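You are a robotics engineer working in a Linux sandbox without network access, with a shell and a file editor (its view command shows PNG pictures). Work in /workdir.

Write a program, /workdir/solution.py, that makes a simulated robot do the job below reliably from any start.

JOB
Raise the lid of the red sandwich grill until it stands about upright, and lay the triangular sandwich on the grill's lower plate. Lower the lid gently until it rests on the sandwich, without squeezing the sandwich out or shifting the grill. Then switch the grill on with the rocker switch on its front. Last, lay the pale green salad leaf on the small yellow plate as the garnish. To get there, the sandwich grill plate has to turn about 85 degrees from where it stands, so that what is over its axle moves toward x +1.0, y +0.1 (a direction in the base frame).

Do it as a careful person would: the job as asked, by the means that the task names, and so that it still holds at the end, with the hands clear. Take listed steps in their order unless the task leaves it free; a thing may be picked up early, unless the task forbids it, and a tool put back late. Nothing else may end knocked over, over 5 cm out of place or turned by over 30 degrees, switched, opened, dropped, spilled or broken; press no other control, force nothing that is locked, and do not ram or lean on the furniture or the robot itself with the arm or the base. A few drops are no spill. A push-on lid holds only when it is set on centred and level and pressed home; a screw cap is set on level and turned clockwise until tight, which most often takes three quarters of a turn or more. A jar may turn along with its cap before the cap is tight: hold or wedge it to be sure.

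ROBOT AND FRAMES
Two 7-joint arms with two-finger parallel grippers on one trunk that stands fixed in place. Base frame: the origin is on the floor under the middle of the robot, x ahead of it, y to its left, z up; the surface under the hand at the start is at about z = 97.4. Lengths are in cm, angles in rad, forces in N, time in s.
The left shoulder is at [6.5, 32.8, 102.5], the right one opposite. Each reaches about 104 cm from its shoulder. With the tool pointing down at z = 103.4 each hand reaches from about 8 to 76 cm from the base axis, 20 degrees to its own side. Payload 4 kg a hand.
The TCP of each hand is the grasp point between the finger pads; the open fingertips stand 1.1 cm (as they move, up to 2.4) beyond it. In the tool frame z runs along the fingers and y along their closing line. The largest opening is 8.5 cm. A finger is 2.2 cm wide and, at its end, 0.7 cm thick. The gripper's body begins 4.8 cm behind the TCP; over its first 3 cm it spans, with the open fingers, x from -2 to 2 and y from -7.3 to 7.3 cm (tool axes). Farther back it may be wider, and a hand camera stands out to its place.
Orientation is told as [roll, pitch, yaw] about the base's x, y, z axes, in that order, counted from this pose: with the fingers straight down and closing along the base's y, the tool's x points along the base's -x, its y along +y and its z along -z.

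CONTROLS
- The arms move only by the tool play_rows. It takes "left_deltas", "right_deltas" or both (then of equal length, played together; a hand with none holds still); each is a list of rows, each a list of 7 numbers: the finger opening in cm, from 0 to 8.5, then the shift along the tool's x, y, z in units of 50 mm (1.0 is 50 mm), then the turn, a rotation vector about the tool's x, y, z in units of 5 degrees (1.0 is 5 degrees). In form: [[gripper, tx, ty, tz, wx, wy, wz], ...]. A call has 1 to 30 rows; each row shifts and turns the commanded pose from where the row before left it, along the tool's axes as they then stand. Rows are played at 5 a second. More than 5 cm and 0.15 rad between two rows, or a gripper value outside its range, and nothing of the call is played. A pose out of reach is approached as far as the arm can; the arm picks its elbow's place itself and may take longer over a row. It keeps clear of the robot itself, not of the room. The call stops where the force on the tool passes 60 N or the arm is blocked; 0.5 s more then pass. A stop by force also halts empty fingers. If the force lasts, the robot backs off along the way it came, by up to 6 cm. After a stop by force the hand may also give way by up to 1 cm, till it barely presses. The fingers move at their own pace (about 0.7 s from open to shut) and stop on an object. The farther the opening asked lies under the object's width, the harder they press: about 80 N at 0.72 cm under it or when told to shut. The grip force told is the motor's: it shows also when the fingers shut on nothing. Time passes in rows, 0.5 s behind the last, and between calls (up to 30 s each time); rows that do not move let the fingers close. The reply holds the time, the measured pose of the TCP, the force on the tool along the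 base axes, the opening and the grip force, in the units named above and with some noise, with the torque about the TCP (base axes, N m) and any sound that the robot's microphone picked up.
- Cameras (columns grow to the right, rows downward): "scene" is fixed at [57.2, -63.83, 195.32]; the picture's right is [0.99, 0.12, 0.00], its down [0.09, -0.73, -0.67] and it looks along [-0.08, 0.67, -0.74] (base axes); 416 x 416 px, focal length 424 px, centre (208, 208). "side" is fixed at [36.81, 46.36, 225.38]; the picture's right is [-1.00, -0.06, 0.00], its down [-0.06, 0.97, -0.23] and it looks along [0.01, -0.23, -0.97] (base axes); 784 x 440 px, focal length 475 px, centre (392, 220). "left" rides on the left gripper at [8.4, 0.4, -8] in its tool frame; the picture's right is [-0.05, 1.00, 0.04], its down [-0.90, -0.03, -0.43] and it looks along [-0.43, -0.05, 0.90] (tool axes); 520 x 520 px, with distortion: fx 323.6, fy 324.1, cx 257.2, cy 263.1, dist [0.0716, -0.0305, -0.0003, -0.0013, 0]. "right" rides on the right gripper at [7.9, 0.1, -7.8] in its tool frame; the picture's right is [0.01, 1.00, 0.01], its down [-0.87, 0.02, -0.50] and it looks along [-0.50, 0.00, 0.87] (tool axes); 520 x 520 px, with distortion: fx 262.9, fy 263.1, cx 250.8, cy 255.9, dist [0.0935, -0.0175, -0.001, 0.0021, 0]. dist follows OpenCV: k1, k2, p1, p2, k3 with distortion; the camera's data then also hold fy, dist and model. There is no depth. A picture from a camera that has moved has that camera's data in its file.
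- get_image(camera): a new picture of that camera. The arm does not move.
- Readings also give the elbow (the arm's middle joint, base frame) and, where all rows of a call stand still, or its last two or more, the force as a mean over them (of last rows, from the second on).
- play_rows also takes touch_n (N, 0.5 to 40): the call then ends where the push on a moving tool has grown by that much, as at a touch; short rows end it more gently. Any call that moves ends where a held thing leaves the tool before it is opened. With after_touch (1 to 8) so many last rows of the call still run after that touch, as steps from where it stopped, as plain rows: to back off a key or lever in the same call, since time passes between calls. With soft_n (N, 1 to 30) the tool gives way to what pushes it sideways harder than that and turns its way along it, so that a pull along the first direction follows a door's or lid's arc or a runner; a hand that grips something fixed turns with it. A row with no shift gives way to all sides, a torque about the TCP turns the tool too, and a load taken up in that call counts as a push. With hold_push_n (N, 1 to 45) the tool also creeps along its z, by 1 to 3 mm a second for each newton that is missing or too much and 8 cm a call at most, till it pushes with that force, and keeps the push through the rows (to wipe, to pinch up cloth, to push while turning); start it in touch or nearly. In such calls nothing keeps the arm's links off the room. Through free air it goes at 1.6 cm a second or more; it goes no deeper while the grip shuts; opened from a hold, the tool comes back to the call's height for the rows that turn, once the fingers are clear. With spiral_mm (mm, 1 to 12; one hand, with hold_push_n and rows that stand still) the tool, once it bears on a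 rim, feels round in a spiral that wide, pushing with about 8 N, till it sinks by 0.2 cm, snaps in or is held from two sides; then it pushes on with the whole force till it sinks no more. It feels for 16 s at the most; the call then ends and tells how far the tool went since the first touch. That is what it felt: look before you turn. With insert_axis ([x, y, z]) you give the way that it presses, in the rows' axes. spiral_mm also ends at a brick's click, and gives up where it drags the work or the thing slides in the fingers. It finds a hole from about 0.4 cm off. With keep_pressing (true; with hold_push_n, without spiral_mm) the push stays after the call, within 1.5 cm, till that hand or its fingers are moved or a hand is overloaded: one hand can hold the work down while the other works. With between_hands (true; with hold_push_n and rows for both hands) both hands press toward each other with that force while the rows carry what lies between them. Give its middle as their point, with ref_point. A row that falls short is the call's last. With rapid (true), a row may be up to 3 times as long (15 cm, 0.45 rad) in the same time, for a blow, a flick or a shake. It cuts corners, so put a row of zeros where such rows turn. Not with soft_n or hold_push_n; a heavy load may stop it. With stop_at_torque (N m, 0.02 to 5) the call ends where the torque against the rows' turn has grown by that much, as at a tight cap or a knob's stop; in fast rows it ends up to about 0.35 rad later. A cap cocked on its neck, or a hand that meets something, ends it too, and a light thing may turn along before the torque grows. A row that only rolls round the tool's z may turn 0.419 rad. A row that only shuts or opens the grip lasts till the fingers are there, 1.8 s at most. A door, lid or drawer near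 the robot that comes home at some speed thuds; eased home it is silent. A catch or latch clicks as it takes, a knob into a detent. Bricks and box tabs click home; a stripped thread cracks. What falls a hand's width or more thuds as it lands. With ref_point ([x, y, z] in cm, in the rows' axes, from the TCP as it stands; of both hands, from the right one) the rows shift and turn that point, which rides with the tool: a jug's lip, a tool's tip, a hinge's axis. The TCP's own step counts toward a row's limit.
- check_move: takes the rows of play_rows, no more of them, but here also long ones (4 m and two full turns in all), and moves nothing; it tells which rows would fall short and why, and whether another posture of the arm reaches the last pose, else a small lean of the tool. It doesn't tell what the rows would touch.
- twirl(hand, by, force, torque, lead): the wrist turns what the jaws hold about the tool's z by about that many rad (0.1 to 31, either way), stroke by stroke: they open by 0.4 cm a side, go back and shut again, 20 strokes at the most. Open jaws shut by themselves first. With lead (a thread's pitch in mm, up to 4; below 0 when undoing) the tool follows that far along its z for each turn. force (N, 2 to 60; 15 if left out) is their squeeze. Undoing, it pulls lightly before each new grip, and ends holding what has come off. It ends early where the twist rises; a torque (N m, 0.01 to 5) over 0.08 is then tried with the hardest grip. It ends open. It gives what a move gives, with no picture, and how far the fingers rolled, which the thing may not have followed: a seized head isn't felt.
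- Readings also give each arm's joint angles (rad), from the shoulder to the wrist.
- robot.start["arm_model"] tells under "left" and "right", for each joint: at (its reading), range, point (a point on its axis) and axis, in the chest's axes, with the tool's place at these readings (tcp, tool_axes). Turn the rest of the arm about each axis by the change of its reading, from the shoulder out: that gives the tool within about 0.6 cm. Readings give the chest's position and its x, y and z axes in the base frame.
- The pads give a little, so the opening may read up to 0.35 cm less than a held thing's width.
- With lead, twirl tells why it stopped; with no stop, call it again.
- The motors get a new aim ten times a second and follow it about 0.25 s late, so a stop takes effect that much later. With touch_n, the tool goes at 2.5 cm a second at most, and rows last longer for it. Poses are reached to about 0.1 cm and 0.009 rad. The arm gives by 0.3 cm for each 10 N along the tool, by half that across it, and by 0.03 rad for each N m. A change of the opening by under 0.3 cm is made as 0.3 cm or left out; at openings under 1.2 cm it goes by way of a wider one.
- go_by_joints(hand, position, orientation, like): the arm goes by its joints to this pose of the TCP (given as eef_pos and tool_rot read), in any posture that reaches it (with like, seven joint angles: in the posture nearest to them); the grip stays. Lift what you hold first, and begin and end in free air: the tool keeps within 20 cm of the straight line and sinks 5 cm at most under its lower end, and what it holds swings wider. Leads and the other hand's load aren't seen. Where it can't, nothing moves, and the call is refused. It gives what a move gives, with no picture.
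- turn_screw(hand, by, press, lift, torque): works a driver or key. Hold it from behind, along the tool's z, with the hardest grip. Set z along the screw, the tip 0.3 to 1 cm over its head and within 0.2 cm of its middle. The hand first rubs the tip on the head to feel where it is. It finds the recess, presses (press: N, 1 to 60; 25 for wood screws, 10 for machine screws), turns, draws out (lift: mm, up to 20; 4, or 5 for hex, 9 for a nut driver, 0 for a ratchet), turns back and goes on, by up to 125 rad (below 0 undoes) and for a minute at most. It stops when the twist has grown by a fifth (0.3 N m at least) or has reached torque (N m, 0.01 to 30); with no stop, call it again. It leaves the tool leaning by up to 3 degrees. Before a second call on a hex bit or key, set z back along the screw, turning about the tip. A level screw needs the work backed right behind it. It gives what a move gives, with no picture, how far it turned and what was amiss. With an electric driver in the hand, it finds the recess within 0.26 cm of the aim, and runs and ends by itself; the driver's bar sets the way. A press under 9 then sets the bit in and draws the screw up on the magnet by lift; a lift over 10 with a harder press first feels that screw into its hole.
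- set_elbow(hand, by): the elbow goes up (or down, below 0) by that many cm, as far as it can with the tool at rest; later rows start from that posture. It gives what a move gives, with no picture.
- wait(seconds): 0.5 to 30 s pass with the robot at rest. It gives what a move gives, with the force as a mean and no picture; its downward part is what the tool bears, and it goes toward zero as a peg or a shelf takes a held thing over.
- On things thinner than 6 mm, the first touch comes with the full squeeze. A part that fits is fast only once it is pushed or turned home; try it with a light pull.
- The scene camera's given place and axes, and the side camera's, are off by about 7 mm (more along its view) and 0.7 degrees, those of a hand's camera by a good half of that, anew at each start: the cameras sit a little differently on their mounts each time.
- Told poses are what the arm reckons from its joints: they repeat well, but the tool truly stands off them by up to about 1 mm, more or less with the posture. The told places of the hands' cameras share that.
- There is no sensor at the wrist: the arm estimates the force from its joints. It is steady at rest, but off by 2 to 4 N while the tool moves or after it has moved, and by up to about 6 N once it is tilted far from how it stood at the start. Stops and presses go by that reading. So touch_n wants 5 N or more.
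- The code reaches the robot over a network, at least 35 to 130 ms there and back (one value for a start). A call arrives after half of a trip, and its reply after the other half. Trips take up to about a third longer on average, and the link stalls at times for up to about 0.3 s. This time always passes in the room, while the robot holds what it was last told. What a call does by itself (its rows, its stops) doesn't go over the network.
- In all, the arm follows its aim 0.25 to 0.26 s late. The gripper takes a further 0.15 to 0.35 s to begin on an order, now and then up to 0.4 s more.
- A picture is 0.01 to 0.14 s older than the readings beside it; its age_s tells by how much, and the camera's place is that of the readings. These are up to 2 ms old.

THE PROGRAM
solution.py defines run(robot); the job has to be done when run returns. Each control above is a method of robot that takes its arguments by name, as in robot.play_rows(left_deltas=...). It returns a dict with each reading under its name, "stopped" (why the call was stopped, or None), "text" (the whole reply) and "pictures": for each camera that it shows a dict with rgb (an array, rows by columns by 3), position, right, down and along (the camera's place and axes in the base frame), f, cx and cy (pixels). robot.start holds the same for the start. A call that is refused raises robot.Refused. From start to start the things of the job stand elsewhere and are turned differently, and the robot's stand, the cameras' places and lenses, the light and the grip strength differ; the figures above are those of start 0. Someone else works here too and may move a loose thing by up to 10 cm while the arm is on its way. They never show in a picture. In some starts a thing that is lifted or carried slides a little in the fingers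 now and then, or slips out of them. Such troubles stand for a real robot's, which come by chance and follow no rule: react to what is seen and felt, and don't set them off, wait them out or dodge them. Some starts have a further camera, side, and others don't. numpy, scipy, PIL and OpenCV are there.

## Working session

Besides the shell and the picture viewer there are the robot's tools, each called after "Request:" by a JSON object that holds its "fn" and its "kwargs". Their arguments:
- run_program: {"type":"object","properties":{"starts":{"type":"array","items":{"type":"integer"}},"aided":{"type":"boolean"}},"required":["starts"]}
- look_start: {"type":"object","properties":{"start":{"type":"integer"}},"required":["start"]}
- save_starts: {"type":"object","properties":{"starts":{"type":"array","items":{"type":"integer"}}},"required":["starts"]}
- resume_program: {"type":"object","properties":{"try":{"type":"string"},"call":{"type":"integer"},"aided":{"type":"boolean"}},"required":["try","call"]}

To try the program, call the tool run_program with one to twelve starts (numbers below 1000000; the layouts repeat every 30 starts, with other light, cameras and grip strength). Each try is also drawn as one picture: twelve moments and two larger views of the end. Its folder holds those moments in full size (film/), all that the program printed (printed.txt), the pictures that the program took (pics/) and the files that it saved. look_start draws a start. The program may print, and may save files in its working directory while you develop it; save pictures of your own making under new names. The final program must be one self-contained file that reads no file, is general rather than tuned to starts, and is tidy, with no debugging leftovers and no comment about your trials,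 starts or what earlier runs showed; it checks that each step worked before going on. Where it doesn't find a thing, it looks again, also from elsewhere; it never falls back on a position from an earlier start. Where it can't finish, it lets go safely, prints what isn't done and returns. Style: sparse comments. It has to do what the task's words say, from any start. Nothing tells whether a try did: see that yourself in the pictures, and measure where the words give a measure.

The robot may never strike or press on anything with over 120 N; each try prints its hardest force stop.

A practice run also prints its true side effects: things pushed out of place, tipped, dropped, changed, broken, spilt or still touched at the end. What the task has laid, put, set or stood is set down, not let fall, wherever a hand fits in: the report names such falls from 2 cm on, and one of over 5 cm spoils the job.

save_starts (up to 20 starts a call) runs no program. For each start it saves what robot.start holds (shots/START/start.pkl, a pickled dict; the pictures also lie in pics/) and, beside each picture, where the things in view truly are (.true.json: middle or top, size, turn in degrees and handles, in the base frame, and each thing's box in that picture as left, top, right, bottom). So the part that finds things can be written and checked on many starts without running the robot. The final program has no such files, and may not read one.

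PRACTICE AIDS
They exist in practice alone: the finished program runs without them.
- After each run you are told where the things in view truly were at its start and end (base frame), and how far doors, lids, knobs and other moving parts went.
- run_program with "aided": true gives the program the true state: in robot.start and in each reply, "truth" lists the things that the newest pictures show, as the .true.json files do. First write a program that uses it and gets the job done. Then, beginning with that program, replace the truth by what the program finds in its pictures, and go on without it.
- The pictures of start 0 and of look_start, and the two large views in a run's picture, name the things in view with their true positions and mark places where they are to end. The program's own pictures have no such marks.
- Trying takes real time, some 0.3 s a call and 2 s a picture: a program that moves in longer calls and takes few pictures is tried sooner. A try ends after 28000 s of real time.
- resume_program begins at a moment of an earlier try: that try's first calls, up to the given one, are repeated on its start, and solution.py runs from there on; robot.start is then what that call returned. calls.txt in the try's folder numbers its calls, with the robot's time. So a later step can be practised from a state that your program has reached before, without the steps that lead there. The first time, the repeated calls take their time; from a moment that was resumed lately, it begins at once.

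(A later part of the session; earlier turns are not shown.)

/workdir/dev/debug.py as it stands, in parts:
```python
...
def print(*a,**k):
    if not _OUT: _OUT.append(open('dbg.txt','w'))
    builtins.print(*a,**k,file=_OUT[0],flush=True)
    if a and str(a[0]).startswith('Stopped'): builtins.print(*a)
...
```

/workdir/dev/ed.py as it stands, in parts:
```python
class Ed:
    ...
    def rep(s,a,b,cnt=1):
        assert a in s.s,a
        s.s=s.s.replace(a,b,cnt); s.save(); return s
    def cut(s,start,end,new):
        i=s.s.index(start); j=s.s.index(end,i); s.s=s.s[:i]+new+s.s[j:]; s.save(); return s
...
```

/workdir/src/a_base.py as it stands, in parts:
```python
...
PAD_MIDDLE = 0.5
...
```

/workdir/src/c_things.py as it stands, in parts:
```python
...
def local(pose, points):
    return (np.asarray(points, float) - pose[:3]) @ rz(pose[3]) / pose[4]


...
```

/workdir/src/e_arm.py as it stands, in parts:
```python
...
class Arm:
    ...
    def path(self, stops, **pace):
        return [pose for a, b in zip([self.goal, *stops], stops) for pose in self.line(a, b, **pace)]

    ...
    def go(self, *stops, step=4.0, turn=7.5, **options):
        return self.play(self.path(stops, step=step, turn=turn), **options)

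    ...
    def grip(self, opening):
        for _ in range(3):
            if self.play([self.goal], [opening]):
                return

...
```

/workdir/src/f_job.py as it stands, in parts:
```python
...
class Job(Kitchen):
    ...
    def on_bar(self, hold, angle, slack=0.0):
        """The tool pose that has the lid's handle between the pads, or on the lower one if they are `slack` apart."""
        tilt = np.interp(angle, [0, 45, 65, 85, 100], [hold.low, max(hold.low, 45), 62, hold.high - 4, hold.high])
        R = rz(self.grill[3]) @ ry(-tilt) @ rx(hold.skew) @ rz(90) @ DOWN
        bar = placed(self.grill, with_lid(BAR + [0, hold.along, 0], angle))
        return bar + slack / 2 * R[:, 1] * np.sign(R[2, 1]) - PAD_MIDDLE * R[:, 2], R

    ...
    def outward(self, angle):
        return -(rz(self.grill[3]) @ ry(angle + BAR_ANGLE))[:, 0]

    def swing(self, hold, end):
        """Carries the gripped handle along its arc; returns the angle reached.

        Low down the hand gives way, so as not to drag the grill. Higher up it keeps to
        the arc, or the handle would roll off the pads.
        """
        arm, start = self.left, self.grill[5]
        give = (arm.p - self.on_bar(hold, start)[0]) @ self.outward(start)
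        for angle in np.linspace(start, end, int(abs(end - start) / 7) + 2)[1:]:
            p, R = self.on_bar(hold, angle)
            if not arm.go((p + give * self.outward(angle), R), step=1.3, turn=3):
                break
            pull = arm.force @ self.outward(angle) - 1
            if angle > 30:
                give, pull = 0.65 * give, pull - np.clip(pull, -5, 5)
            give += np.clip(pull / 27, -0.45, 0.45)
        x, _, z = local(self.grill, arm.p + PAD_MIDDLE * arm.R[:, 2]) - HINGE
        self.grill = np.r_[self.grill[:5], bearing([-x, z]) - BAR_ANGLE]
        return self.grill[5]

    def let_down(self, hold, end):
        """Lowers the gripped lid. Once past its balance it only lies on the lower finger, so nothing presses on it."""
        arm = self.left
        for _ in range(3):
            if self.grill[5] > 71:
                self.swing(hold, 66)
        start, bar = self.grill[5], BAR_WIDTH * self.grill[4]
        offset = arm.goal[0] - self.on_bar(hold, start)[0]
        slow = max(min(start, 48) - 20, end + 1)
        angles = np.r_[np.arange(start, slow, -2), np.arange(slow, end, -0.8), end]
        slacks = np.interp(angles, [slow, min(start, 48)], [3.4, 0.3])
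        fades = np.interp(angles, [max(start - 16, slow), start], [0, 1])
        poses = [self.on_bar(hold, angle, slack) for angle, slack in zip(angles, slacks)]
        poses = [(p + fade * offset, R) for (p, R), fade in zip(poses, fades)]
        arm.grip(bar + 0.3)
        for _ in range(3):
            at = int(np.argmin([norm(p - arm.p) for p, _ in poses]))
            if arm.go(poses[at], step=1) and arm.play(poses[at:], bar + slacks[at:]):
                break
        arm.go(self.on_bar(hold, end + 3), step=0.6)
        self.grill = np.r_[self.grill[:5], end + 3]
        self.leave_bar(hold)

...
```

```bash
cd /workdir; cat src/a_base.py src/c_things.py src/d_room.py
```

```text
"""Toast a sandwich in the red grill and lay the salad leaf on the yellow plate.

Lengths are in cm, angles in degrees. Things are found by fitting their outlines
in the hand cameras' pictures, and are looked at again right before each use.
"""
import collections
import itertools

import cv2
import numpy as np
from scipy.optimize import least_squares, minimize
from scipy.spatial import ConvexHull
from scipy.spatial.distance import cdist
from scipy.spatial.transform import Rotation as Rot

UP = np.array([0.0, 0.0, 1.0])
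DOWN = np.diag([-1.0, 1.0, -1.0])
OPEN = 8.5
PAD_MIDDLE = 0.5


class Failed(Exception):
    """A step of the job did not work."""


# ---------------------------------------------------------------- geometry

def rx(a):
    return Rot.from_euler('x', a, degrees=True).as_matrix()


def ry(a):
    return Rot.from_euler('y', a, degrees=True).as_matrix()


def rz(a):
    return Rot.from_euler('z', a, degrees=True).as_matrix()


def norm(v):
    return float(np.linalg.norm(v))


def wrap(a):
    return (a + 180) % 360 - 180


def bearing(v):
    return float(np.degrees(np.arctan2(v[1], v[0])))


def between(a, b):
    """The shortest rotation that takes direction a to direction b."""
    c = np.cross(a, b)
    return Rot.from_rotvec(c / max(norm(c), 1e-9) * np.arctan2(norm(c), np.dot(a, b))).as_matrix()


def aim(heading, tilt, spin):
    """Tool axes with the fingers tilted from straight down toward a heading; spin 180 has the camera on top."""
    return rz(heading) @ ry(-tilt) @ rz(spin) @ DOWN


def box(lo, hi):
    return np.array(list(itertools.product(*zip(lo, hi))), float)


def ring(n):
    a = np.arange(n) * 2 * np.pi / n
    return np.c_[np.cos(a), np.sin(a), np.zeros(n)]


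BALL = np.vstack([ring(16) * np.cos(e) + UP * np.sin(e) for e in np.radians(np.arange(-67.5, 68, 22.5))] + [UP, -UP])


def swept(centres, radius):
    return (np.array(centres, float)[:, None] + BALL * radius).reshape(-1, 3)


def rounded_box(lo, hi, radius):
    corners = box(np.add(lo, radius), np.subtract(hi, radius))
    sides = box([-1] * 3, [1] * 3)
    return np.vstack([c + BALL[(BALL * s > -1e-6).all(1)] * radius for c, s in zip(corners, sides)])


# ---------------------------------------------------------------- the things

def placed(pose, points):
    """Model points at a pose (x, y, z of the foot, yaw, size)."""
    return pose[:3] + np.asarray(points, float) @ rz(pose[3]).T * pose[4]


def local(pose, points):
    return (np.asarray(points, float) - pose[:3]) @ rz(pose[3]) / pose[4]


def prism(plan, lo, hi):
    return np.vstack([plan + UP * lo, plan + UP * hi])


# The grill's own frame: origin under its middle, x toward the hinge. Its pose ends with the lid's angle.
HINGE = np.array([12.55, 0, 7.6])
BAR = np.array([-19.58, 0, 9.1])
BAR_WIDTH = 2.3
BAR_ANGLE = bearing([HINGE[0] - BAR[0], BAR[2] - HINGE[2]])
HOT_PLATE = np.array([-3, 0, 6.3])
ROCKER = np.array([-14.5, -11.75, 3.0])
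LAMP = np.array([-14.1, -9.3, 3.0])
LID_STOP = 100
LID = rounded_box([-13.95, -16, 7.95], [10.27, 16, 12.82], 2.1)
BODY = rounded_box([-14.05, -16.05, 0.97], [11, 16.05, 5.15], np.array([1.72, 1.72, 2.07]))
HANDLE_LINE = BAR + [[5.5, -11.2, 0], [1.2, -11.2, 0], [0, -9.8, 0], [0, 9.8, 0], [1.2, 11.2, 0], [5.5, 11.2, 0]]
HANDLE = [swept(HANDLE_LINE[i:i + 2], 1.25) for i in range(5)]


def with_lid(points, angle):
    return HINGE + (np.asarray(points, float) - HINGE) @ ry(angle).T


def lid_parts(pose):
    return [placed(pose, with_lid(part, pose[5])) for part in (LID, *HANDLE)]


def grill_shape(pose):
    """The grill's red parts, and the black ones that hide some of their outline. The open lid shows no red."""
    if pose[5] > 45:
        return [placed(pose, BODY)], [placed(pose, box([6, -16, 4], [14, 16, 8]))]
    lid, *handle = lid_parts(pose)
    return [lid, placed(pose, BODY)], handle


def red_pixels(view):
    r, g, b = np.moveaxis(cv2.GaussianBlur(view.rgb, (0, 0), 1.5), 2, 0)
    return (r > 55) & (r > 1.8 * np.maximum(g, b)) & (np.abs(g - b) < 0.27 * r) & view.free()


def lid_is_down(view, pose):
    top = view.cover([placed(pose, box([-11, -13, 12.8], [7, 13, 12.8]))]) & view.free()
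    return red_pixels(view)[top].sum() > 0.35 * top.sum()


def red_blob(view):
    """The largest patch of saturated red, as a mask."""
    red = cv2.morphologyEx(red_pixels(view).astype(np.uint8), cv2.MORPH_OPEN, disc(3))
    count, labels = cv2.connectedComponents(cv2.morphologyEx(red, cv2.MORPH_CLOSE, disc(4)))
    weight = np.bincount(labels.ravel(), view.redness().ravel() ** 2, count)
    weight[0] = 0
    blob = labels == weight.argmax()
    return blob if weight.any() and blob.sum() > 2500 else None


def rough_grill(views):
    """A first pose for the shut grill, from the red patches in views from different places."""
    seen = [(v, b) for v, b in ((v, red_blob(v)) for v in views) if b is not None]
    if len(seen) < 2:
        return None
    rays = [v.rays(np.argwhere(b).mean(0)[::-1])[0] for v, b in seen]
    across = [np.eye(3) - np.outer(d, d) for d in rays]
    middle = np.linalg.lstsq(sum(across), sum(a @ v.place for a, (v, _) in zip(across, seen)), rcond=None)[0]
    gains = [((b * 2.0 - 1) * v.free())[::4, ::4] for v, b in seen]
    block = box(LID.min(0) + 0.6, LID.max(0) - 0.6)

    def loss(pose):
        total = 0
        for (view, _), gain in zip(seen, gains):
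            hull = cv2.convexHull(np.round(view.pixels(placed(pose, block)) * 4).astype(np.int32))
            total -= np.sum(gain * cv2.fillConvexPoly(np.zeros(gain.shape, np.uint8), hull, 255, cv2.LINE_AA, 4))
        return total

    first = np.r_[middle + [2, 0, -11], 0, 0.95]
    simplex = np.vstack([first, first + np.diag([3, 3, 3, 10, 0.08])])
    return np.r_[minimize(loss, first, method='Nelder-Mead', options={'initial_simplex': simplex, 'maxfev': 350}).x, 0]


# A loose thing: its convex model, the picture feature it stands out in, the height of its outline,
# the turns to try, and the share of its outline that has to match.
Kind = collections.namedtuple('Kind', 'name points feature level turns match', defaults=[0.65])


def leaf_points():
    y = np.array([-5.85, -3.5, -1, 1.5, 3.5, 5, 6.7])
    half = np.array([1.33, 1.93, 2.35, 2.38, 1.97, 1.41, 0.05])
    z = np.interp(y, [-6, 0, 6], [0.55, 1.6, 0.6])
    return np.vstack([np.c_[half, y, z], np.c_[-half, y, z], [[0, -4, 0.3], [0, 3, 0.3]]])


def sandwich_points():
    corners = [(-6.95, -3.27, 0.63), (6.95, -3.27, 0.63), (0, 2.03, 1.9)]
    return prism(np.vstack([[x, y, 0] + ring(24) * r for x, y, r in corners]), 0.15, 4.55)


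SANDWICH = Kind('sandwich', sandwich_points(), View.brightness, 3.2, range(0, 360, 12))
LEAF = Kind('leaf', leaf_points(), View.brightness, 1.1, range(0, 360, 12))
LEAF_ON_PLATE = LEAF._replace(feature=View.paleness, match=0.78)
PLATE = Kind('plate', prism(ring(72) * 9.2, 1.5, 1.7), View.yellowness, 1.7, [0], 0.6)
SANDWICH_WIDTH, LEAF_WIDTH, LEAF_FOLDED, PLATE_FLOOR = 7.75, 4.7, 0.77, 0.75
CELL = 0.35


def candidates(view, kind, centre, span, size, hidden, allowed):
    """Likely poses of a thing on the level surface round `centre`, best first."""
    axis = np.arange(-span, span + CELL, CELL)
    grid = np.stack(np.meshgrid(axis, axis, [kind.level * size], indexing='ij'), -1)[:, :, 0] + centre
    uv = view.pixels(grid.reshape(-1, 3)).reshape(len(axis), len(axis), 2)
    valid = sample(view.free() & ~hidden, uv) > 0.99
    top = sample(cv2.GaussianBlur(kind.feature(view), (0, 0), 1), uv) * valid
    width = np.ptp(kind.points[:, :2], axis=0).min() * size
    ground = cv2.morphologyEx(np.where(valid, top, 255).astype(np.float32), cv2.MORPH_OPEN,
                              np.ones((int(1.5 * width / CELL) | 1,) * 2, np.uint8))
    signed = (np.clip((top - ground - 35) / 20, -1, 1) * valid).astype(np.float32)
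    half = int(np.linalg.norm(kind.points[:, :2], axis=1).max() * size / CELL) + 8
    scores = []
    for turn in kind.turns:
        plan = (kind.points @ rz(turn).T * size)[:, 1::-1] / CELL + half
        body = cv2.fillConvexPoly(np.zeros((2 * half + 1,) * 2, np.uint8), cv2.convexHull(np.round(plan).astype(np.int32)), 1)
        inside, rim = cv2.erode(body, disc(1)), cv2.dilate(body, disc(6)) - cv2.dilate(body, disc(1))
        kernel = (inside / inside.sum() - rim / rim.sum()).astype(np.float32) / 2
        scores.append(cv2.filter2D(signed, -1, kernel, borderType=cv2.BORDER_CONSTANT))
    best, turns = np.max(scores, 0) * allowed(grid), np.argmax(scores, 0)
    for _ in range(7 if kind is LEAF_ON_PLATE else 4):
        i, j = np.unravel_index(best.argmax(), best.shape)
        if best[i, j] < 0.35:
            return
        yield np.r_[grid[i, j, :2], centre[2], kind.turns[turns[i, j]], size]
        cv2.circle(best, (int(j), int(i)), int(width / CELL), -1, -1)


def green_tipped(view, pose):
    uv = view.pixels(placed(pose, [[x, y, 0.8] for x in (-0.6, 0, 0.6) for y in (3.5, 4.3, 5)]))
    seen = sample(view.free(), uv) > 0.99
    r, g, b = (sample(view.rgb[..., c], uv)[seen].sum() for c in range(3))
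    return not seen.any() or (g > 0.72 * r and g >= b)


def spot(view, kind, centre, span, size, screens, allowed, expected):
    """The thing's best pose in one view, among those that `allowed` accepts, or None."""
    def shape(pose):
        return [placed(pose, kind.points)], screens

    guesses = list(candidates(view, kind, centre, span, size, view.cover(screens, 3), allowed))
    if expected is not None and allowed(expected[:3]):
        guesses.append(np.r_[expected[:2], centre[2], expected[3], size])
    is_leaf = kind.name == LEAF.name
    best, best_score = None, 0.3 if kind is PLATE else 0.5
    for guess, flip in itertools.product(guesses, (0, 180) if is_leaf else (0,)):
        pose, match, visible = fit_outline([view], kind.feature, shape, guess + [0, 0, 0, flip, 0],
                                           [1.5, 1.5, 0.01, 12, 0.05], (14, 7, 4))
        likely = match > kind.match and abs(pose[4] / size - 1) < 0.13 and (not is_leaf or green_tipped(view, pose))
        if likely and match * visible > best_score:
            best, best_score = pose, match * visible
    return best


# ---------------------------------------------------------------- clearance

class Solid:
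    """A convex obstacle, given by model points at a pose."""

    def __init__(self, pose, points, tilt=0):
        self.normals = BALL @ (rz(pose[3]) @ ry(tilt)).T
        self.offsets = (placed(pose, points) @ self.normals.T).max(0)

    def distance(self, points):
        return (points @ self.normals.T - self.offsets).max(1)


# What stands round the grill, in the grill's frame.
COUNTER_EDGE = -40
OVEN = box([-11.5, 29.8, 0], [22, 80, 26.8])
COOKER = prism(ring(16) * 13 + [-0.3, -40.6, 0], 0, 26.5)
NEIGHBOURS = [
    OVEN, COOKER,
    box([-14.7, 31.5, 2], [-11, 36.5, 23]),      # oven dials
    box([-16, 40, 20], [-11, 80, 26]),           # oven handle
    box([-3.5, -30, 14], [3, -24.4, 18.5]),      # cooker handle
    box([-14.8, -43, 3], [-12, -38, 8]),         # cooker dial
    box([-38, -70, 0], [-18, -43, 9.5]),         # cups
    box([-38, 50, 0], [-14, 75, 5.5]),           # bread
    box([-5.5, -90, 50], [25, 24, 120]),         # wall cupboard
    box([-10.5, -90, 57], [25, 24, 120]),        # its handles
    box([23, -90, 0], [40, 90, 120]),            # wall
]


def grill_solids(pose):
    angle = pose[5]
    lid = [LID, box([-13.5, -14.5, 6.2], [12, 14.5, 9]), *HANDLE]
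    return ([Solid(pose, BODY), Solid(pose, box([-13.4, -14.5, 5], [14, 14.5, 6.3]))]
            + [Solid(pose, with_lid(part, angle), angle) for part in lid])


SHUT_TIPS = box([-1, -0.6, 2.3], [1, 0.6, 2.3])
TIP_EDGE = np.array([1, 0, 2.3])


def finger_balls(opening):
    """Balls (x, y, z, radius) in the tool frame that fill the finger pads."""
    y, tip = opening / 2 + 0.35, tip_reach(opening)
    return np.array([(x, s * y, tip - z, 0.5) for x in (-0.6, 0.6) for s in (-1, 1) for z in (0.5, 2.3)])


def hand_balls(opening):
    """The same for the finger links, the gripper's body, the cameras and the wrist."""
    half, tip = opening / 2, tip_reach(opening)
    balls = [(0, 0, -9.6, 3.9), (0, 0, -13, 4), (0, 0, -18, 4.4), (0, 0, -24, 4.8), (0, 0, -31, 6),
             (8.9, 0, -9.2, 2.9), (5.5, 0, -11.5, 1.6), (6.3, 0, -15.7, 2.3)]
    for s in (-1, 1):
        balls += [(0, s * (half + 1.7), tip - 4.6, 1.7), (0, s * 4.3, -9.3, 2), (6.3, s * 3.6, -15.7, 2.3),
                  (-4.6, s * 0.8, -8.7, 2.3)] + [(x, s * (4.9 + half / 5), -6.6, 1.6) for x in (-0.8, 0.8)]
    return np.array(balls)


def gaps(poses, balls, solids, floor=-np.inf):
    """For each tool pose, the least gap between the balls and the solids or the floor."""
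    points = np.concatenate([p + balls[:, :3] @ R.T for p, R in poses])
    distance = np.min([points[:, 2] - floor] + [s.distance(points) for s in solids], 0)
    return (distance.reshape(len(poses), -1) - balls[:, 3]).min(1)


def tightness(gap):
    """A cost that is 0 from 3 cm of room on and rises ever faster below."""
    return np.maximum(3 - gap, 0) ** 2 / 3
```

```bash
cd /workdir; cat dev/debug.py dev/l.sh dev/s.sh dev/xs.py dev/mk.sh; ls dev; ls runs | tail -20
```

```text
# ======== debugging wrapper
import pickle, functools, time, traceback, sys
np.set_printoptions(precision=2,suppress=True,linewidth=250)
LOG=[]; ST={'truth':{}, 't':0}
def _truth(r):
    for t in r.get('truth') or []: ST['truth'][t['name']]=t
SHORTN={'sandwich grill plate':'lid','sandwich grill':'gr','sandwich':'sw','endive leaf':'lf','used plate':'pl','sandwich grill switch':'rk'}
def _tr():
    o=[]; P=ST.setdefault('printed',{})
    for n,t in ST['truth'].items():
        if 'centre' not in t: continue
        v=np.array([t['now']/3]) if 'now' in t else np.r_[t['centre'],(t.get('tilt') or 0)/20]
        if n not in P: P[n]=v
        if np.abs(v-P[n]).max()>(0.15 if n in SHORTN else 0.45):
            P[n]=v; o.append(f"@{SHORTN.get(n,n)}{t['now'] if 'now' in t else t['centre']}{'' if 'now' in t else (t.get('yaw'),t.get('tilt'))}".replace(' ',''))
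    return o
_read=Arm.read
def read(s,r):
    _read(s,r); _truth(r); ST['t']=r['time']
Arm.read=read
def _who():
    return '<'.join(f.name for f in traceback.extract_stack()[::-1] if f.name not in('w','_who','play','go','<genexpr>','view','fo','swing_to','_show','run','<module>','reach','settle','nudge'))[:26]
def _show(s,ok):
    ex=[l[:230] for l in s.text.split('\n') if not l.startswith(('left_','right_','chest','time')) and 'joints allow' not in l]
    ch=_tr()
    if any(w in _who() for w in ('swing','let_down','take_bar','hold_ag')) and 'sandwich grill plate' in ST['truth']:
        t=ST['truth']['sandwich grill plate']; d=np.array(t['handles'][0])-s.p; a=np.array(t['axis']); d=(d-a*(d@a))@s.R; ch.append('bar%.1f,%.1f'%(d[1],d[2]))
    if _who().startswith('press') and s.hand=='right' and 'sandwich grill switch' in ST['truth']:
        t=ST['truth']['sandwich grill switch']; u=ST['job'].inward; d=s.p+s.R@TIP_EDGE-t['pivot']; ch.append('a%.1f rock%.2f,%.2f,%.2f'%(t['now'],d@u,d@np.cross(UP,u),d[2]))
    print(f" {ST['t']:.0f} {s.hand[0]} {_who()}",'' if ok else 'SHORT',s.p,'e',s.p-s.goal[0],f'w{s.width}/{s.squeeze} F',s.force,'q',s.joints.round(1),*ex,*ch)
_play=Arm.play
def play(s,*a,**k):
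    ok=_play(s,*a,**k); _show(s,ok); return ok
Arm.play=play
_sw=Arm.swing_to
def swing_to(s,*a,**k):
    ok=_sw(s,*a,**k); print(' JOINTS',end=''); _show(s,ok); return ok
Arm.swing_to=swing_to
def view(s):
    r=s.robot.get_image(camera=s.hand); _truth(r); J=ST['job']
    LOG.append(dict(who=_who(),pic=r['pictures'][s.hand],p=s.p,R=s.R,w=s.width,mount=s.mount.copy(),hand=s.hand,truth=dict(ST['truth']),grill=J.grill,site=J.site,things=dict(J.things)))
    ch=_tr()
    print('  VIEW',len(LOG)-1,_who(),*ch)
    return View(r['pictures'][s.hand],s.p,s.R,s.width,s.mount)
Arm.view=view
_fo=fit_outline
def fo(views,*a,**k):
    r=_fo(views,*a,**k)
    if r[1]>0.6 or 'spot' not in _who(): print('   fit',_who()[:12],r[0],'k%.3f m%.2f v%.2f'%(r[0][4],r[1],r[2]),views[0].mount*[1,1,1,57,57,57] if len(views)>1 else '')
    return r
fit_outline=fo
def _wrap(name,show=lambda r:r):
    f=getattr(Job,name)
    def w(s,*a,**k):
        ST['job']=s; r=f(s,*a,**k); print('*',name,*[x.name for x in a if isinstance(x,Kind)],show(r)); return r
    setattr(Job,name,w)
def _ori(R): return 'tilt%.0f head%.0f tw%.0f'%(np.degrees(np.arccos(-R[2,2])),bearing(R[:,2]),bearing((between(R[:,2],-UP)@R@DOWN)[:,0])%360)
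for n in ['get_ready','find_grill','raise_lid','load_sandwich','lower_lid','switch_on','garnish','choose_hold','detect','holds','lamp_glow','swing','take_bar','press','steady_grill','draw_out_leaf']:
    if hasattr(Job,n): _wrap(n)
_wrap('plan_grip',lambda r:(r[0][0],_ori(r[0][1]),round(r[2],1))); _wrap('plan_press',lambda r:(r[0][2][0],_ori(r[0][1][1]),round(r[1],1)))
_run=run
import builtins
_OUT=[]
def print(*a,**k):
    if not _OUT: _OUT.append(open('dbg.txt','w'))
    builtins.print(*a,**k,file=_OUT[0],flush=True)
    if a and str(a[0]).startswith('Stopped'): builtins.print(*a)
def run(robot):
    try: _run(robot)
    except Exception: print(traceback.format_exc()); builtins.print(traceback.format_exc()[-600:])
    pickle.dump(LOG,open('log.pkl','wb'))
#!/bin/bash
# l.sh RUN t0 t1 [q]
awk -v a=$2 -v b=$3 '{ if ($1 ~ /^[0-9]+$/) t=$1; if (t>=a && t<=b) print }' /workdir/runs/$1/dbg.txt | grep -v " fit " | ( [ -n "$4" ] && cat || sed -E 's/q \[[^]]*\]//' ) | sed -E 's/ +/ /g; s/; the commanded pose is now the measured one//; s/(<garnish|<lower_lid)\S*//; s/stopped in row [0-9]+ \(\w+ hand\): the held thing left the tool/LEFT/' | cut -c1-330
#!/bin/bash
cd /workdir; python3 dev/sm.py $1 | sed -E 's/<[0-9]+:(press|switch_on)[^>]*@sw[^>]*>//g; s/<([0-9]+):(press|switch_on)<[a-z_<]*@/<\1@/g; s/H0,0,42,90 //g; s/ w8\.[45][0-9]?\/0\.[0-9]//g' | cut -c1-800
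# xs.py RUN VIEW experiment.py : builds a solution that restores the job's state of that view and runs go(job)
import sys,pickle,subprocess,numpy as np
L=pickle.load(open(f'/workdir/runs/{sys.argv[1]}/log.pkl','rb')); i=int(sys.argv[2]); e=L[i]
m={h:[x['mount'] for x in L[:i+1] if x['hand']==h] for h in('left','right')}
subprocess.run('/workdir/dev/mk.sh d',shell=True)
A=lambda v:f'np.array({np.round(v,5).tolist()})'
s=open('/workdir/dev/'+sys.argv[3]).read()+f'''
def _run(robot):
    st=dict(robot.start); st['pictures']={{}}
    for h in('left','right'): st['pictures'].update(robot.get_image(camera=h)['pictures'])
    st.update({{k:v for k,v in robot.wait(seconds=0.5).items() if k!='pictures'}})
    class Rb:
        start=st
        def __getattr__(s,n): return getattr(robot,n)
    job=ST['job']=Job(Rb()); job.grill={A(e['grill'])}; job.site={A(e['site'])}
    job.things={{{', '.join(f'{k!r}:{A(v)}' for k,v in e['things'].items())}}}
    job.left.mount[:]={A(m['left'][-1])}; job.right.mount[:]={A(m['right'][-1] if m['right'] else np.zeros(6))}
    for a in(job.left,job.right): a.opening=float(np.clip(a.width,0,8.5))
    go(job)
'''
open('/workdir/solution.py','a').write(s)
#!/bin/bash
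cd /workdir; cat src/[a-z]_*.py > solution.py; [ "$1" = d ] && cat dev/debug.py >> solution.py; python3 -c "import solution" && wc -l solution.py
c1.py
c2.py
c3.py
c4.py
c5.py
c6.py
c7.py
c8.py
common.py
debug.py
ds.py
ed.py
f1.py
g1.py
g2.py
g3.py
l.sh
l1.py
lamp.py
lg.sh
lib0.py
mk.sh
ov.py
p1.py
pr.py
pr.sh
s.sh
s1.py
s2.py
sh.py
shape.pkl
sm.py
smoke.py
v1.py
v2.py
v3.py
w1.py
w2.py
x_76.py
x_down.py
x_leaf.py
x_lf.py
x_on.py
x_rock.py
x_rock2.py
x_sw.py
xs.py
030_start64
030_start65
031_start6
032_start6
033_start29
033_start3
033_start50
033_start55
033_start8
033_start84
034_start71
034_start72
034_start73
034_start74
034_start75
034_start76
034_start77
034_start84
035_start75
036_start76
```

```bash
cd /workdir; grep -n "swing\|let_down\|take_bar\|leave_bar" runs/034_start76/dbg.txt | sed -E 's/q \[[^]]*\]//; s/ +/ /g' | cut -c1-260
```

```text
25: 38 l grip<take_bar<raise_lid<_r [ 30.85 10.24 123.91] e [0.04 0.01 0.02] w4.85/0.1 F [ 2.3 -0.3 1. ] bar-4.9,21.3
26: 40 l travel<take_bar<raise_lid< [ 41.17 7.97 110.2 ] e [-0.08 -0.01 0.04] w4.85/0.1 F [ 0.4 -0.3 1.7] bar-0.0,5.7
27: 40 l take_bar<raise_lid<_run_co [ 41.19 8. 110.19] e [-0.06 0.02 0.03] w4.85/0.0 F [ 0.8 -0.4 1.4] bar-0.0,5.7
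28: 41 l take_bar<raise_lid<_run_co [ 44.63 8.19 106.48] e [0.04 0.02 0.03] w4.85/0.2 F [ 1.9 -0.3 -0.7] bar0.0,0.6
29: 43 l grip<take_bar<raise_lid<_r [ 44.62 8.17 106.46] e [0.03 0. 0.01] w2.33/23.2 F [ 2.1 0.1 -0.3] bar0.0,0.6
30:* take_bar True
31: 44 l swing<raise_lid<_run_code< [ 44.96 8.21 110.36] e [-0.07 0.02 0.06] w2.29/25.1 F [-1.5 -1.4 -7. ] @lid6.9 bar0.0,0.7
32: 45 l swing<raise_lid<_run_code< [ 45.65 8.24 114.04] e [-0.27 0. -0.02] w2.29/24.5 F [-4.4 0.5 -4.6] @lid13.4 bar0.0,0.8
33: 46 l swing<raise_lid<_run_code< [ 46.85 8.28 117.78] e [-0.33 -0.03 0.05] w2.33/24.8 F [-5.2 -2.2 -4.4] @lid20.4 bar-0.0,0.9
34: 48 l swing<raise_lid<_run_code< [ 48.48 8.36 121.33] e [-0.38 -0.04 0.11] w2.33/25.6 F [-6.7 0. -2.3] @lid27.3 bar0.0,1.1
35: 49 l swing<raise_lid<_run_code< [ 50.54 8.44 124.69] e [-0.38 -0.07 0.16] w2.33/26.2 F [-9.3 0.4 -0.1] @lid34.3 bar-0.0,1.2
36: 50 l swing<raise_lid<_run_code< [ 53.12 8.58 127.72] e [-0.37 -0.07 0.25] w2.33/25.3 F [-9.1 0.6 0.3] @lid41.5 bar-0.0,1.3
37: 51 l swing<raise_lid<_run_code< [ 56.16 8.77 130.24] e [-0.22 -0.04 0.2 ] w2.33/26.4 F [-4.2 -0.8 -1.7] @lid48.6 bar0.0,1.1
38: 53 l swing<raise_lid<_run_code< [ 59.46 8.9 132.37] e [-0.09 -0.08 0.16] w2.33/22.6 F [-2. -2.4 -2.5] @lid55.9 bar0.0,0.9
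39: 54 l swing<raise_lid<_run_code< [ 62.87 9.09 134.06] e [-0.08 -0.08 0.07] w2.29/23.9 F [-1.6 -1.6 -2.1] @lid62.8 bar0.0,0.9
40: 56 l swing<raise_lid<_run_code< [ 66.52 9.26 135.33] e [-0.02 -0.11 -0. ] w2.33/23.6 F [-1.7 -0.4 -0.5] @lid69.8 bar-0.0,0.9
41: 57 l swing<raise_lid<_run_code< [ 70.25 9.44 136.17] e [-0.03 -0.13 -0.06] w2.29/23.1 F [ 0.1 -0.6 -4.2] @lid76.9 bar-0.1,0.9
42: 58 l swing<raise_lid<_run_code< [ 74.12 9.67 136.53] e [ 0.01 -0.11 -0.13] w2.33/23.2 F [-0.9 0.2 -3.5] @lid84.2 bar-0.1,1.1
43: 60 l swing<raise_lid<_run_code< [ 78.03 9.85 136.45] e [ 0.05 -0.14 -0.22] w2.33/23.8 F [-0.1 0.9 -6.1] @lid91.5 bar-0.0,1.3
44: 61 l swing<raise_lid<_run_code< [ 81.85 10.02 135.87] e [ 0.03 -0.18 -0.29] w2.29/24.5 F [ 0.1 -0.6 -9.1] @lid98.8 bar-0.1,1.5
45:* swing 97.13457750095678
46: 62 l grip<leave_bar<raise_lid<_ [ 81.91 10. 136.15] e [ 0.09 -0.2 -0.01] w4.22/0.1 F [ 1. -2.7 0.8] @lid100.0
47: 67 l leave_bar<raise_lid<_run_c [ 57.22 8.76 130.44] e [ 0.09 -0.09 0.01] w4.22/0.1 F [ 1.1 -2.5 -0.5] 
48: 69 l grip<leave_bar<raise_lid<_ [ 57.26 8.75 130.43] e [ 0.13 -0.1 -0. ] w8.51/0.1 F [ 0.8 -2.1 -0.5] 
85: 108 l grip<take_bar<lower_lid<_r [ 36.06 7.35 125.47] e [0.01 0.05 0.03] w4.85/0.1 F [ 1.7 -0.4 0.6] bar-35.4,18.1
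86: 111 l travel<take_bar<lower_lid< [ 57.18 8.82 130.31] e [ 0.05 -0.03 -0.12] w4.85/0.0 F [0.7 0.4 1.4] bar-21.7,16.7
87: 115 l take_bar<lower_lid<_run_co [ 78.53 9.93 135.66] e [ 0.05 -0.09 -0.24] w4.85/0.0 F [ 1.6 -0.4 0.3] bar-0.0,5.5
88: 116 l take_bar<lower_lid<_run_co [ 83.5 10.27 135.81] e [ 0.03 -0.02 -0.09] w4.85/0.2 F [ 2.3 -1.5 -0.7] bar0.1,0.5
89: 118 l grip<take_bar<lower_lid<_r [ 83.47 10.29 135.76] e [-0. 0. -0.14] w2.29/24.8 F [ 0.3 0. -1.5] bar0.1,0.5
90:* take_bar True
91: 119 l swing<let_down<lower_lid<_ [ 79.78 10.09 136.35] e [ 0.07 0.01 -0.04] w2.29/24.7 F [ 6.7 -0.9 -5.3] @lid93.1 bar-0.1,0.4
92: 120 l swing<let_down<lower_lid<_ [ 76.11 9.92 136.53] e [ 0.18 0.04 -0.07] w2.29/24.7 F [ 5.9 0.8 -5. ] @lid86.3 bar0.0,0.2
93: 121 l swing<let_down<lower_lid<_ [ 72.34 9.72 136.21] e [ 0.18 0.05 -0.16] w2.33/26.4 F [ 5.5 -0.9 -6.7] @lid79.1 bar0.0,0.1
94: 123 l swing<let_down<lower_lid<_ [ 68.76 9.53 135.36] e [ 0.28 0.06 -0.26] w2.63/53.0 F [ 7.7 -0.5 -8.3] @lid72.0 bar0.0,-0.3
95: 124 l swing<let_down<lower_lid<_ [ 65.37 9.36 133.99] e [ 0.4 0.08 -0.39] w2.81/78.2 F [ 7.8 -1.6 -7.2] @lid65.2 bar0.0,-0.5
96:* swing 66.45622765332146
97: 127 l grip<let_down<lower_lid<_r SHORT [ 65.41 9.28 133.84] e [0. 0. 0.] w2.59/2.2 F [ 2.3 -3.3 -3.3] left hand out of reach, approached as far as the arm can: row 1 (row 1: the arm can't take that pose from this posture; short by 0.0 cm and 0.07 rad) @lid
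98: 128 l grip<let_down<lower_lid<_r [ 65.43 9.28 133.86] e [0.02 0. 0.02] w2.59/3.0 F [ 2.6 -3.8 -4.1] bar0.2,-0.8
99: 128 l let_down<lower_lid<_run_co [ 64.96 9.14 134.1 ] e [-0.07 -0.14 -0.42] w2.63/4.1 F [ 6.1 -5.5 -12.5] @lid65.9 @sw[60.8,10.4,105.5](None,None) @gr[63.4,9.0,100.5](-91.0,0) @sandwichgrillcord[85.0,-1.5,101.3](None,None) bar0.2,-0.8
100: 139 l let_down<lower_lid<_run_co [ 46.15 8.26 113.46] e [-0.37 -0.01 0.59] w5.59/0.1 F [0.4 0.3 0.5] @lid12.9 @sw[60.3,10.4,105.2](None,None) @gr[62.9,8.9,100.5](-92.0,0) bar1.4,-0.8
101: 140 l let_down<lower_lid<_run_co [ 45.3 8.22 113.92] e [-0.37 -0.01 0.57] w5.59/0.0 F [ 1.3 -0.1 0. ] bar1.1,0.1
102: 141 l leave_bar<let_down<lower_l [ 41.2 8. 118.3] e [-0.39 -0. 0.55] w5.59/0.0 F [ 1. -0.7 0.9] bar1.1,6.1
103: 142 l grip<leave_bar<let_down<lo [ 41.21 8.02 118.31] e [-0.38 0.02 0.56] w8.51/0.0 F [ 0.9 -0.8 0.9] bar1.1,6.1
```

```bash
cd /workdir; for r in runs/033_* runs/034_*; do echo $r; grep "swing<let_down" $r/dbg.txt | sed -E 's/.* w([0-9.]+\/[0-9.]+) F (\[[^]]*\]).*(bar[-0-9.,]+).*/\1 \2 \3/; s/ +/ /g' | tr '\n' '|'; echo; done
```

```text
runs/033_start29
2.3/18.5 [ 4.4 -0.5 -3.4] bar0.0,0.2|2.3/18.6 [ 6.5 -0.7 -5.8] bar0.1,0.1|2.3/18.4 [ 3.5 2.3 -5.6] bar0.1,-0.1|2.38/17.1 [ 5.2 0.4 -6.3] bar0.0,-0.4|2.54/16.6 [ 6.4 1.6 -9.5] bar0.1,-0.6|
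runs/033_start3
2.05/18.7 [1.1 2.8 8.4] bar-0.0,0.6|2.05/18.8 [-0.2 2.3 9.1] bar0.0,0.7|2.05/18.0 [-1.4 3. 6.1] bar0.0,0.9|2.05/19.5 [-2.4 2.3 10.9] bar0.0,1.1|2.05/18.0 [-4.1 4.2 9.5] bar0.1,0.9|
runs/033_start50
2.24/19.2 [ 0.3 -2. -6.6] bar-0.1,0.4|2.24/19.3 [-0.3 -1.1 -7.1] bar-0.1,0.2|2.24/18.4 [ 1.5 -0.5 -5.8] bar-0.1,0.2|2.24/18.9 [-0.4 0.9 -6.4] bar-0.1,0.0|2.24/18.8 [ 1.1 0.3 -3.6] bar-0.0,0.3|
runs/033_start55
2.32/16.3 [ 8.2 -2.9 -11.5] bar0.2,0.5|2.32/16.8 [ 6.9 -4. -4.3] bar0.1,0.3|2.32/15.6 [ 6.8 -3.8 -2.4] bar0.1,0.4|2.28/16.0 [ 6.2 -3.2 -3.3] bar0.1,0.4|2.28/16.1 [ 6.6 -3.4 -8.3] bar0.1,0.3|
runs/033_start8
2.07/16.1 [ 4.4 -1.5 -0.2] bar-0.0,0.8|2.07/16.0 [ 4.7 -1. 4.3] bar-0.0,0.9|2.07/16.0 [ 3. -1.6 6.3] bar-0.0,1.0|2.07/15.5 [ 1.5 -0.4 10.4] bar-0.0,1.3|2.07/15.0 [-1.1 0.9 9.4] bar-0.0,1.0|
runs/033_start84
2.23/18.2 [ 6.2 2.8 -9.6] bar-0.1,0.6|2.2/18.0 [ 7.9 1.5 -10. ] bar-0.1,0.5|2.2/18.0 [ 4.8 0. -3.2] bar-0.0,0.3|2.2/18.5 [ 7.2 -1.5 -9.1] bar-0.1,0.1|2.2/17.9 [ 8.2 -0.2 -9.9] bar-0.1,-0.1|
runs/034_start71
2.27/23.3 [-0.5 0. 2.4] bar-0.0,0.7|2.27/23.7 [-1.7 1.9 1.5] bar-0.1,0.9|2.27/23.4 [-2.3 0.1 4.1] bar-0.1,1.0|2.27/23.6 [-1.4 1. 5.5] bar-0.0,1.2|2.27/23.3 [-2.5 1. 3.4] bar-0.0,0.9|
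runs/034_start72
2.12/20.5 [ 3. -2. 4.1] bar-0.2,0.7|2.12/20.6 [ 2.8 -1.3 4.9] bar-0.1,0.8|2.12/20.6 [ 0.6 -1. 6.5] bar-0.1,1.0|2.12/20.7 [0.6 0.6 8.3] bar-0.0,1.2|2.12/20.5 [-1.7 -0.6 10.5] bar-0.0,1.4|
runs/034_start73
2.24/19.0 [-1.7 3.3 -4.7] bar-0.0,0.5|2.24/17.9 [-1.9 2.2 -5.2] bar-0.1,0.4|2.24/18.3 [-0.6 0.7 -6.8] bar0.0,0.2|2.2/18.5 [ 0.5 0.5 -8.9] bar-0.1,-0.0|2.24/18.1 [ 0.3 -1.2 -8.2] bar-0.1,0.2|
runs/034_start74
2.24/19.1 [1. 0.4 5.1] bar-0.1,0.6|2.24/19.1 [0.5 1.6 4.7] bar-0.1,0.7|2.24/19.2 [-1.1 2.1 9.1] bar-0.0,0.9|2.24/19.5 [-2. 2.5 9.5] bar-0.1,1.1|2.24/19.2 [-0.9 1.2 7.3] bar-0.1,0.8|
runs/034_start75
2.08/19.0 [-0.2 1.5 2.9] bar-0.1,0.6|2.08/18.9 [-0.9 -0.1 2.9] bar-0.1,0.7|2.08/18.8 [-1.8 0.6 5.2] bar-0.1,0.9|2.08/18.5 [-2.4 0. 8.1] bar-0.1,1.0|2.08/18.8 [-4. 1.5 6.8] bar-0.0,1.0|
runs/034_start76
2.29/24.7 [ 6.7 -0.9 -5.3] bar-0.1,0.4|2.29/24.7 [ 5.9 0.8 -5. ] bar0.0,0.2|2.33/26.4 [ 5.5 -0.9 -6.7] bar0.0,0.1|2.63/53.0 [ 7.7 -0.5 -8.3] bar0.0,-0.3|2.81/78.2 [ 7.8 -1.6 -7.2] bar0.0,-0.5|
runs/034_start77
2.08/16.3 [2.6 0.5 3. ] bar-0.2,0.6|2.08/16.4 [1.7 1.3 4. ] bar-0.2,0.7|2.08/17.1 [0. 2.4 5.6] bar-0.2,0.8|2.08/17.1 [-2.8 2.9 8. ] bar-0.1,0.9|2.08/16.8 [-3.4 3.1 5.1] bar-0.1,0.6|
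runs/034_start84
2.2/18.1 [ 6.4 0. -5.2] bar-0.1,0.3|2.2/18.0 [ 5.2 -2.6 -6.8] bar-0.0,0.1|2.2/18.4 [ 6.2 -1.1 -7.1] bar-0.0,-0.1|2.2/18.6 [ 4.9 -0.8 -11.5] bar-0.0,-0.3|2.39/17.2 [ 8.2 -2.2 -10.3] bar0.0,-0.6|
```

```bash
cd /workdir; for r in runs/02[7-9]_* runs/030_* runs/033_* runs/034_*; do [ -f $r/dbg.txt ] || continue; echo -n "${r#runs/} "; grep "swing<raise_lid" $r/dbg.txt | python3 -c "
import sys,re
o=[]
for l in sys.stdin:
    m=re.search(r'F \[([^]]*)\].*bar[-0-9.]+,([-0-9.]+)',l)
    if m: o.append('%s(%d)'%(m.group(2),float(m.group(1).split()[2])))
print(' '.join(o[3:]))"; done
```

```text
027_start55 
028_start50 
029_start55 0.7(-4) 0.5(-4) 0.5(-4) 0.6(-3) 0.5(-6) 0.5(-4) 0.3(-5) 0.2(-5) 0.1(-5) 0.0(-2) -0.2(-2)
029_start6 1.0(-2) 0.9(-2) 0.9(-2) 0.8(-2) 0.8(-4) 0.7(-3) 0.8(-2) 1.0(-4) 1.2(-4) 1.4(-8) 1.5(-9)
029_start61 1.1(-1) 1.2(-4) 1.0(-3) 0.9(-3) 0.9(-5) 0.9(-6) 1.1(-6) 1.2(-5) 1.2(-7) 1.4(-9) 1.6(-13)
029_start68 0.9(-3) 1.1(-2) 0.9(-2) 0.8(-2) 0.6(-1) 0.5(-1) 0.3(-3) 0.3(-2) 0.1(0) -0.1(0) -0.1(3)
029_start70 1.2(-4) 1.3(-2) 1.3(-1) 1.2(-1) 1.2(-2) 1.0(-3) 1.1(-2) 1.2(-3) 1.5(-6) 1.6(-7) 1.7(-7)
029_start84 1.5(-2) 1.6(-2) 1.6(3) 1.6(0) 1.5(0) 1.4(-1) 1.5(-2) 1.7(-3) 1.9(-6) 2.1(-6) 2.3(-10)
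030_start55 0.9(-3) 0.8(-5) 0.8(-5) 0.7(-3) 0.6(-5) 0.6(-5) 0.4(-6) 0.3(-4) 0.2(-4) 0.0(-4) -0.1(-3)
030_start6 1.1(-4) 1.1(-3) 1.0(-3) 0.9(-2) 0.9(-4) 0.9(-4) 0.9(-2) 0.9(-4) 1.2(-6) 1.4(-8) 1.5(-10)
030_start62 0.9(-2) 0.9(-2) 1.0(-2) 0.9(-1) 0.8(-1) 0.6(-2) 0.6(-2) 0.6(-2) 0.6(-3) 0.6(-1) 0.6(-2)
030_start63 1.3(-2) 1.3(-1) 1.2(0) 1.0(-1) 0.8(0) 0.8(-1) 0.8(0) 0.8(-1) 1.0(-1) 1.1(-4) 1.2(-9)
030_start64 0.8(-2) 0.9(-1) 0.8(-2) 0.6(-2) 0.4(-3) 0.3(-2) 0.2(-2) 0.0(-1) -0.2(1) -0.4(3) -0.5(4)
030_start65 0.9(-4) 0.9(-3) 0.9(-2) 0.8(-3) 0.6(-3) 0.5(-2) 0.5(-3) 0.5(-1) 0.5(-1) 0.3(-1) 0.2(2)
033_start29 1.1(-2) 1.2(-3) 1.2(-2) 1.1(-1) 0.9(0) 0.8(0) 0.6(0) 0.4(-1) 0.4(1) 0.3(0) 0.1(2)
033_start3 0.9(-1) 1.0(1) 0.8(0) 0.7(2) 0.5(0) 0.4(2) 0.3(1) 0.3(4) 0.1(5) -0.1(6) -0.2(7)
033_start50 0.9(-4) 0.9(-2) 0.9(-1) 0.7(-3) 0.6(-2) 0.4(-3) 0.4(-1) 0.4(-2) 0.5(-2) 0.3(-1) 0.2(-1)
033_start55 0.8(-4) 0.7(-4) 0.6(-4) 0.6(-4) 0.6(-5) 0.5(-5) 0.4(-4) 0.2(-5) 0.2(-5) -0.1(-2) -0.2(-3)
033_start8 0.4(-3) 0.4(-4) 0.5(-1) 0.3(-3) 0.1(0) -0.1(0) -0.2(0) -0.4(1) -0.6(5) -0.7(5) -0.9(8)
033_start84 1.4(-1) 1.6(0) 1.5(0) 1.4(0) 1.3(0) 1.1(-2) 1.3(-2) 1.4(-5) 1.6(-6) 1.9(-11) 2.1(-10)
034_start71 1.1(-5) 1.1(-1) 0.9(-1) 0.8(-3) 0.7(-2) 0.6(-1) 0.7(-3) 0.6(-2) 0.5(0) 0.4(0) 0.4(2)
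034_start72 1.0(0) 1.2(0) 1.1(0) 0.9(0) 0.8(0) 0.7(0) 0.4(2) 0.4(0) 0.3(2) 0.1(5) 0.0(7)
034_start73 1.0(-2) 1.1(-1) 1.0(0) 1.0(-1) 0.8(0) 0.7(0) 0.6(0) 0.6(0) 0.6(-2) 0.6(1) 0.5(0)
034_start74 0.8(0) 0.9(0) 0.7(1) 0.6(1) 0.5(1) 0.3(2) 0.2(1) 0.1(2) -0.1(5) -0.2(5) -0.4(9)
034_start75 0.8(-1) 1.0(-1) 1.0(0) 0.9(1) 0.7(0) 0.6(0) 0.5(0) 0.4(1) 0.3(2) 0.2(5) 0.1(5)
034_start76 1.1(-2) 1.2(0) 1.3(0) 1.1(-1) 0.9(-2) 0.9(-2) 0.9(0) 0.9(-4) 1.1(-3) 1.3(-6) 1.5(-9)
034_start77 0.5(-2) 0.5(-2) 0.5(-1) 0.3(-1) 0.1(0) 0.0(-1) -0.1(0) -0.2(0) -0.4(3) -0.5(6) -0.7(6)
034_start84 1.1(-2) 1.2(0) 1.3(0) 1.2(0) 1.1(0) 1.0(0) 1.2(-2) 1.3(-3) 1.4(-4) 1.6(-8) 1.7(-8)
```

```bash
cd /workdir; cat dev/ed.py; python3 - <<'E'
import sys; sys.path.insert(0,'dev')
from ed import Ed
e=Ed('src/f_job.py')
e.cut("    def swing(self, hold, end):","        x, _, z = local(self.grill, arm.p + PAD_MIDDLE",'''    def swing(self, hold, end):
        """Carries the gripped handle along its arc; returns the angle reached.

        The handle rolls on the pad that presses harder. So on the way down the hand bears lightly toward the
        hinge. On the way up it first gives way, so as not to drag the grill, and then keeps to the arc.
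        """
        arm, start = self.left, self.grill[5]
        give = (arm.p - self.on_bar(hold, start)[0]) @ self.outward(start) - 0.3 * (end < start)
        for angle in np.linspace(start, end, int(abs(end - start) / 7) + 2)[1:]:
            p, R = self.on_bar(hold, angle)
            if not arm.go((p + give * self.outward(angle), R), step=1.3, turn=3):
                break
            push = arm.force @ self.outward(angle) - 1
            if end < start:
                push -= np.clip(push, 3, 9)
            elif angle > 30:
                give, push = 0.65 * give, push - np.clip(push, -5, 5)
            give += np.clip(push / 27, -0.45, 0.45)
''')
e.rep('''        offset = arm.goal[0] - self.on_bar(hold, start)[0]
''','''        arm.grip(bar + 0.3)
        offset = arm.p - self.on_bar(hold, start, 0.3)[0]
''')
e.rep('''        arm.grip(bar + 0.3)
        for _ in range(3):
''','''        for _ in range(3):
''')
E
grep -n "def swing(" -A48 src/f_job.py; dev/mk.sh d; python3 dev/smoke.py | tail -3
```

```text
class Ed:
    def __init__(s,f): s.f='/workdir/'+f; s.s=open(s.f).read()
    def rep(s,a,b,cnt=1):
        assert a in s.s,a
        s.s=s.s.replace(a,b,cnt); s.save(); return s
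    def cut(s,start,end,new):
        i=s.s.index(start); j=s.s.index(end,i); s.s=s.s[:i]+new+s.s[j:]; s.save(); return s
    def save(s): open(s.f,'w').write(s.s)
261:    def swing(self, hold, end):
262-        """Carries the gripped handle along its arc; returns the angle reached.
263-
264-        The handle rolls on the pad that presses harder. So on the way down the hand bears lightly toward the
265-        hinge. On the way up it first gives way, so as not to drag the grill, and then keeps to the arc.
266-        """
267-        arm, start = self.left, self.grill[5]
268-        give = (arm.p - self.on_bar(hold, start)[0]) @ self.outward(start) - 0.3 * (end < start)
269-        for angle in np.linspace(start, end, int(abs(end - start) / 7) + 2)[1:]:
270-            p, R = self.on_bar(hold, angle)
271-            if not arm.go((p + give * self.outward(angle), R), step=1.3, turn=3):
272-                break
273-            push = arm.force @ self.outward(angle) - 1
274-            if end < start:
275-                push -= np.clip(push, 3, 9)
276-            elif angle > 30:
277-                give, push = 0.65 * give, push - np.clip(push, -5, 5)
278-            give += np.clip(push / 27, -0.45, 0.45)
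279-        x, _, z = local(self.grill, arm.p + PAD_MIDDLE * arm.R[:, 2]) - HINGE
280-        self.grill = np.r_[self.grill[:5], bearing([-x, z]) - BAR_ANGLE]
281-        return self.grill[5]
282-
283-    def let_down(self, hold, end):
284-        """Lowers the gripped lid. Once past its balance it only lies on the lower finger, so nothing presses on it."""
285-        arm = self.left
286-        for _ in range(3):
287-            if self.grill[5] > 71:
288-                self.swing(hold, 66)
289-        start, bar = self.grill[5], BAR_WIDTH * self.grill[4]
290-        arm.grip(bar + 0.3)
291-        offset = arm.p - self.on_bar(hold, start, 0.3)[0]
292-        slow = max(min(start, 48) - 20, end + 1)
293-        angles = np.r_[np.arange(start, slow, -2), np.arange(slow, end, -0.8), end]
294-        slacks = np.interp(angles, [slow, min(start, 48)], [3.4, 0.3])
295-        fades = np.interp(angles, [max(start - 16, slow), start], [0, 1])
296-        poses = [self.on_bar(hold, angle, slack) for angle, slack in zip(angles, slacks)]
297-        poses = [(p + fade * offset, R) for (p, R), fade in zip(poses, fades)]
298-        for _ in range(3):
299-            at = int(np.argmin([norm(p - arm.p) for p, _ in poses]))
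300-            if arm.go(poses[at], step=1) and arm.play(poses[at:], bar + slacks[at:]):
301-                break
302-        arm.go(self.on_bar(hold, end + 3), step=0.6)
303-        self.grill = np.r_[self.grill[:5], end + 3]
304-        self.leave_bar(hold)
305-
306-    def raise_lid(self):
307-        for _ in range(3):
308-            hold = self.choose_hold()
309-            if self.take_bar(hold, self.grill[5] if self.grill[5] > 3 else 0):
1403 solution.py
Stopped: the leaf did not get onto the plate. Not done: laying the leaf on the plate.
calls 168
```

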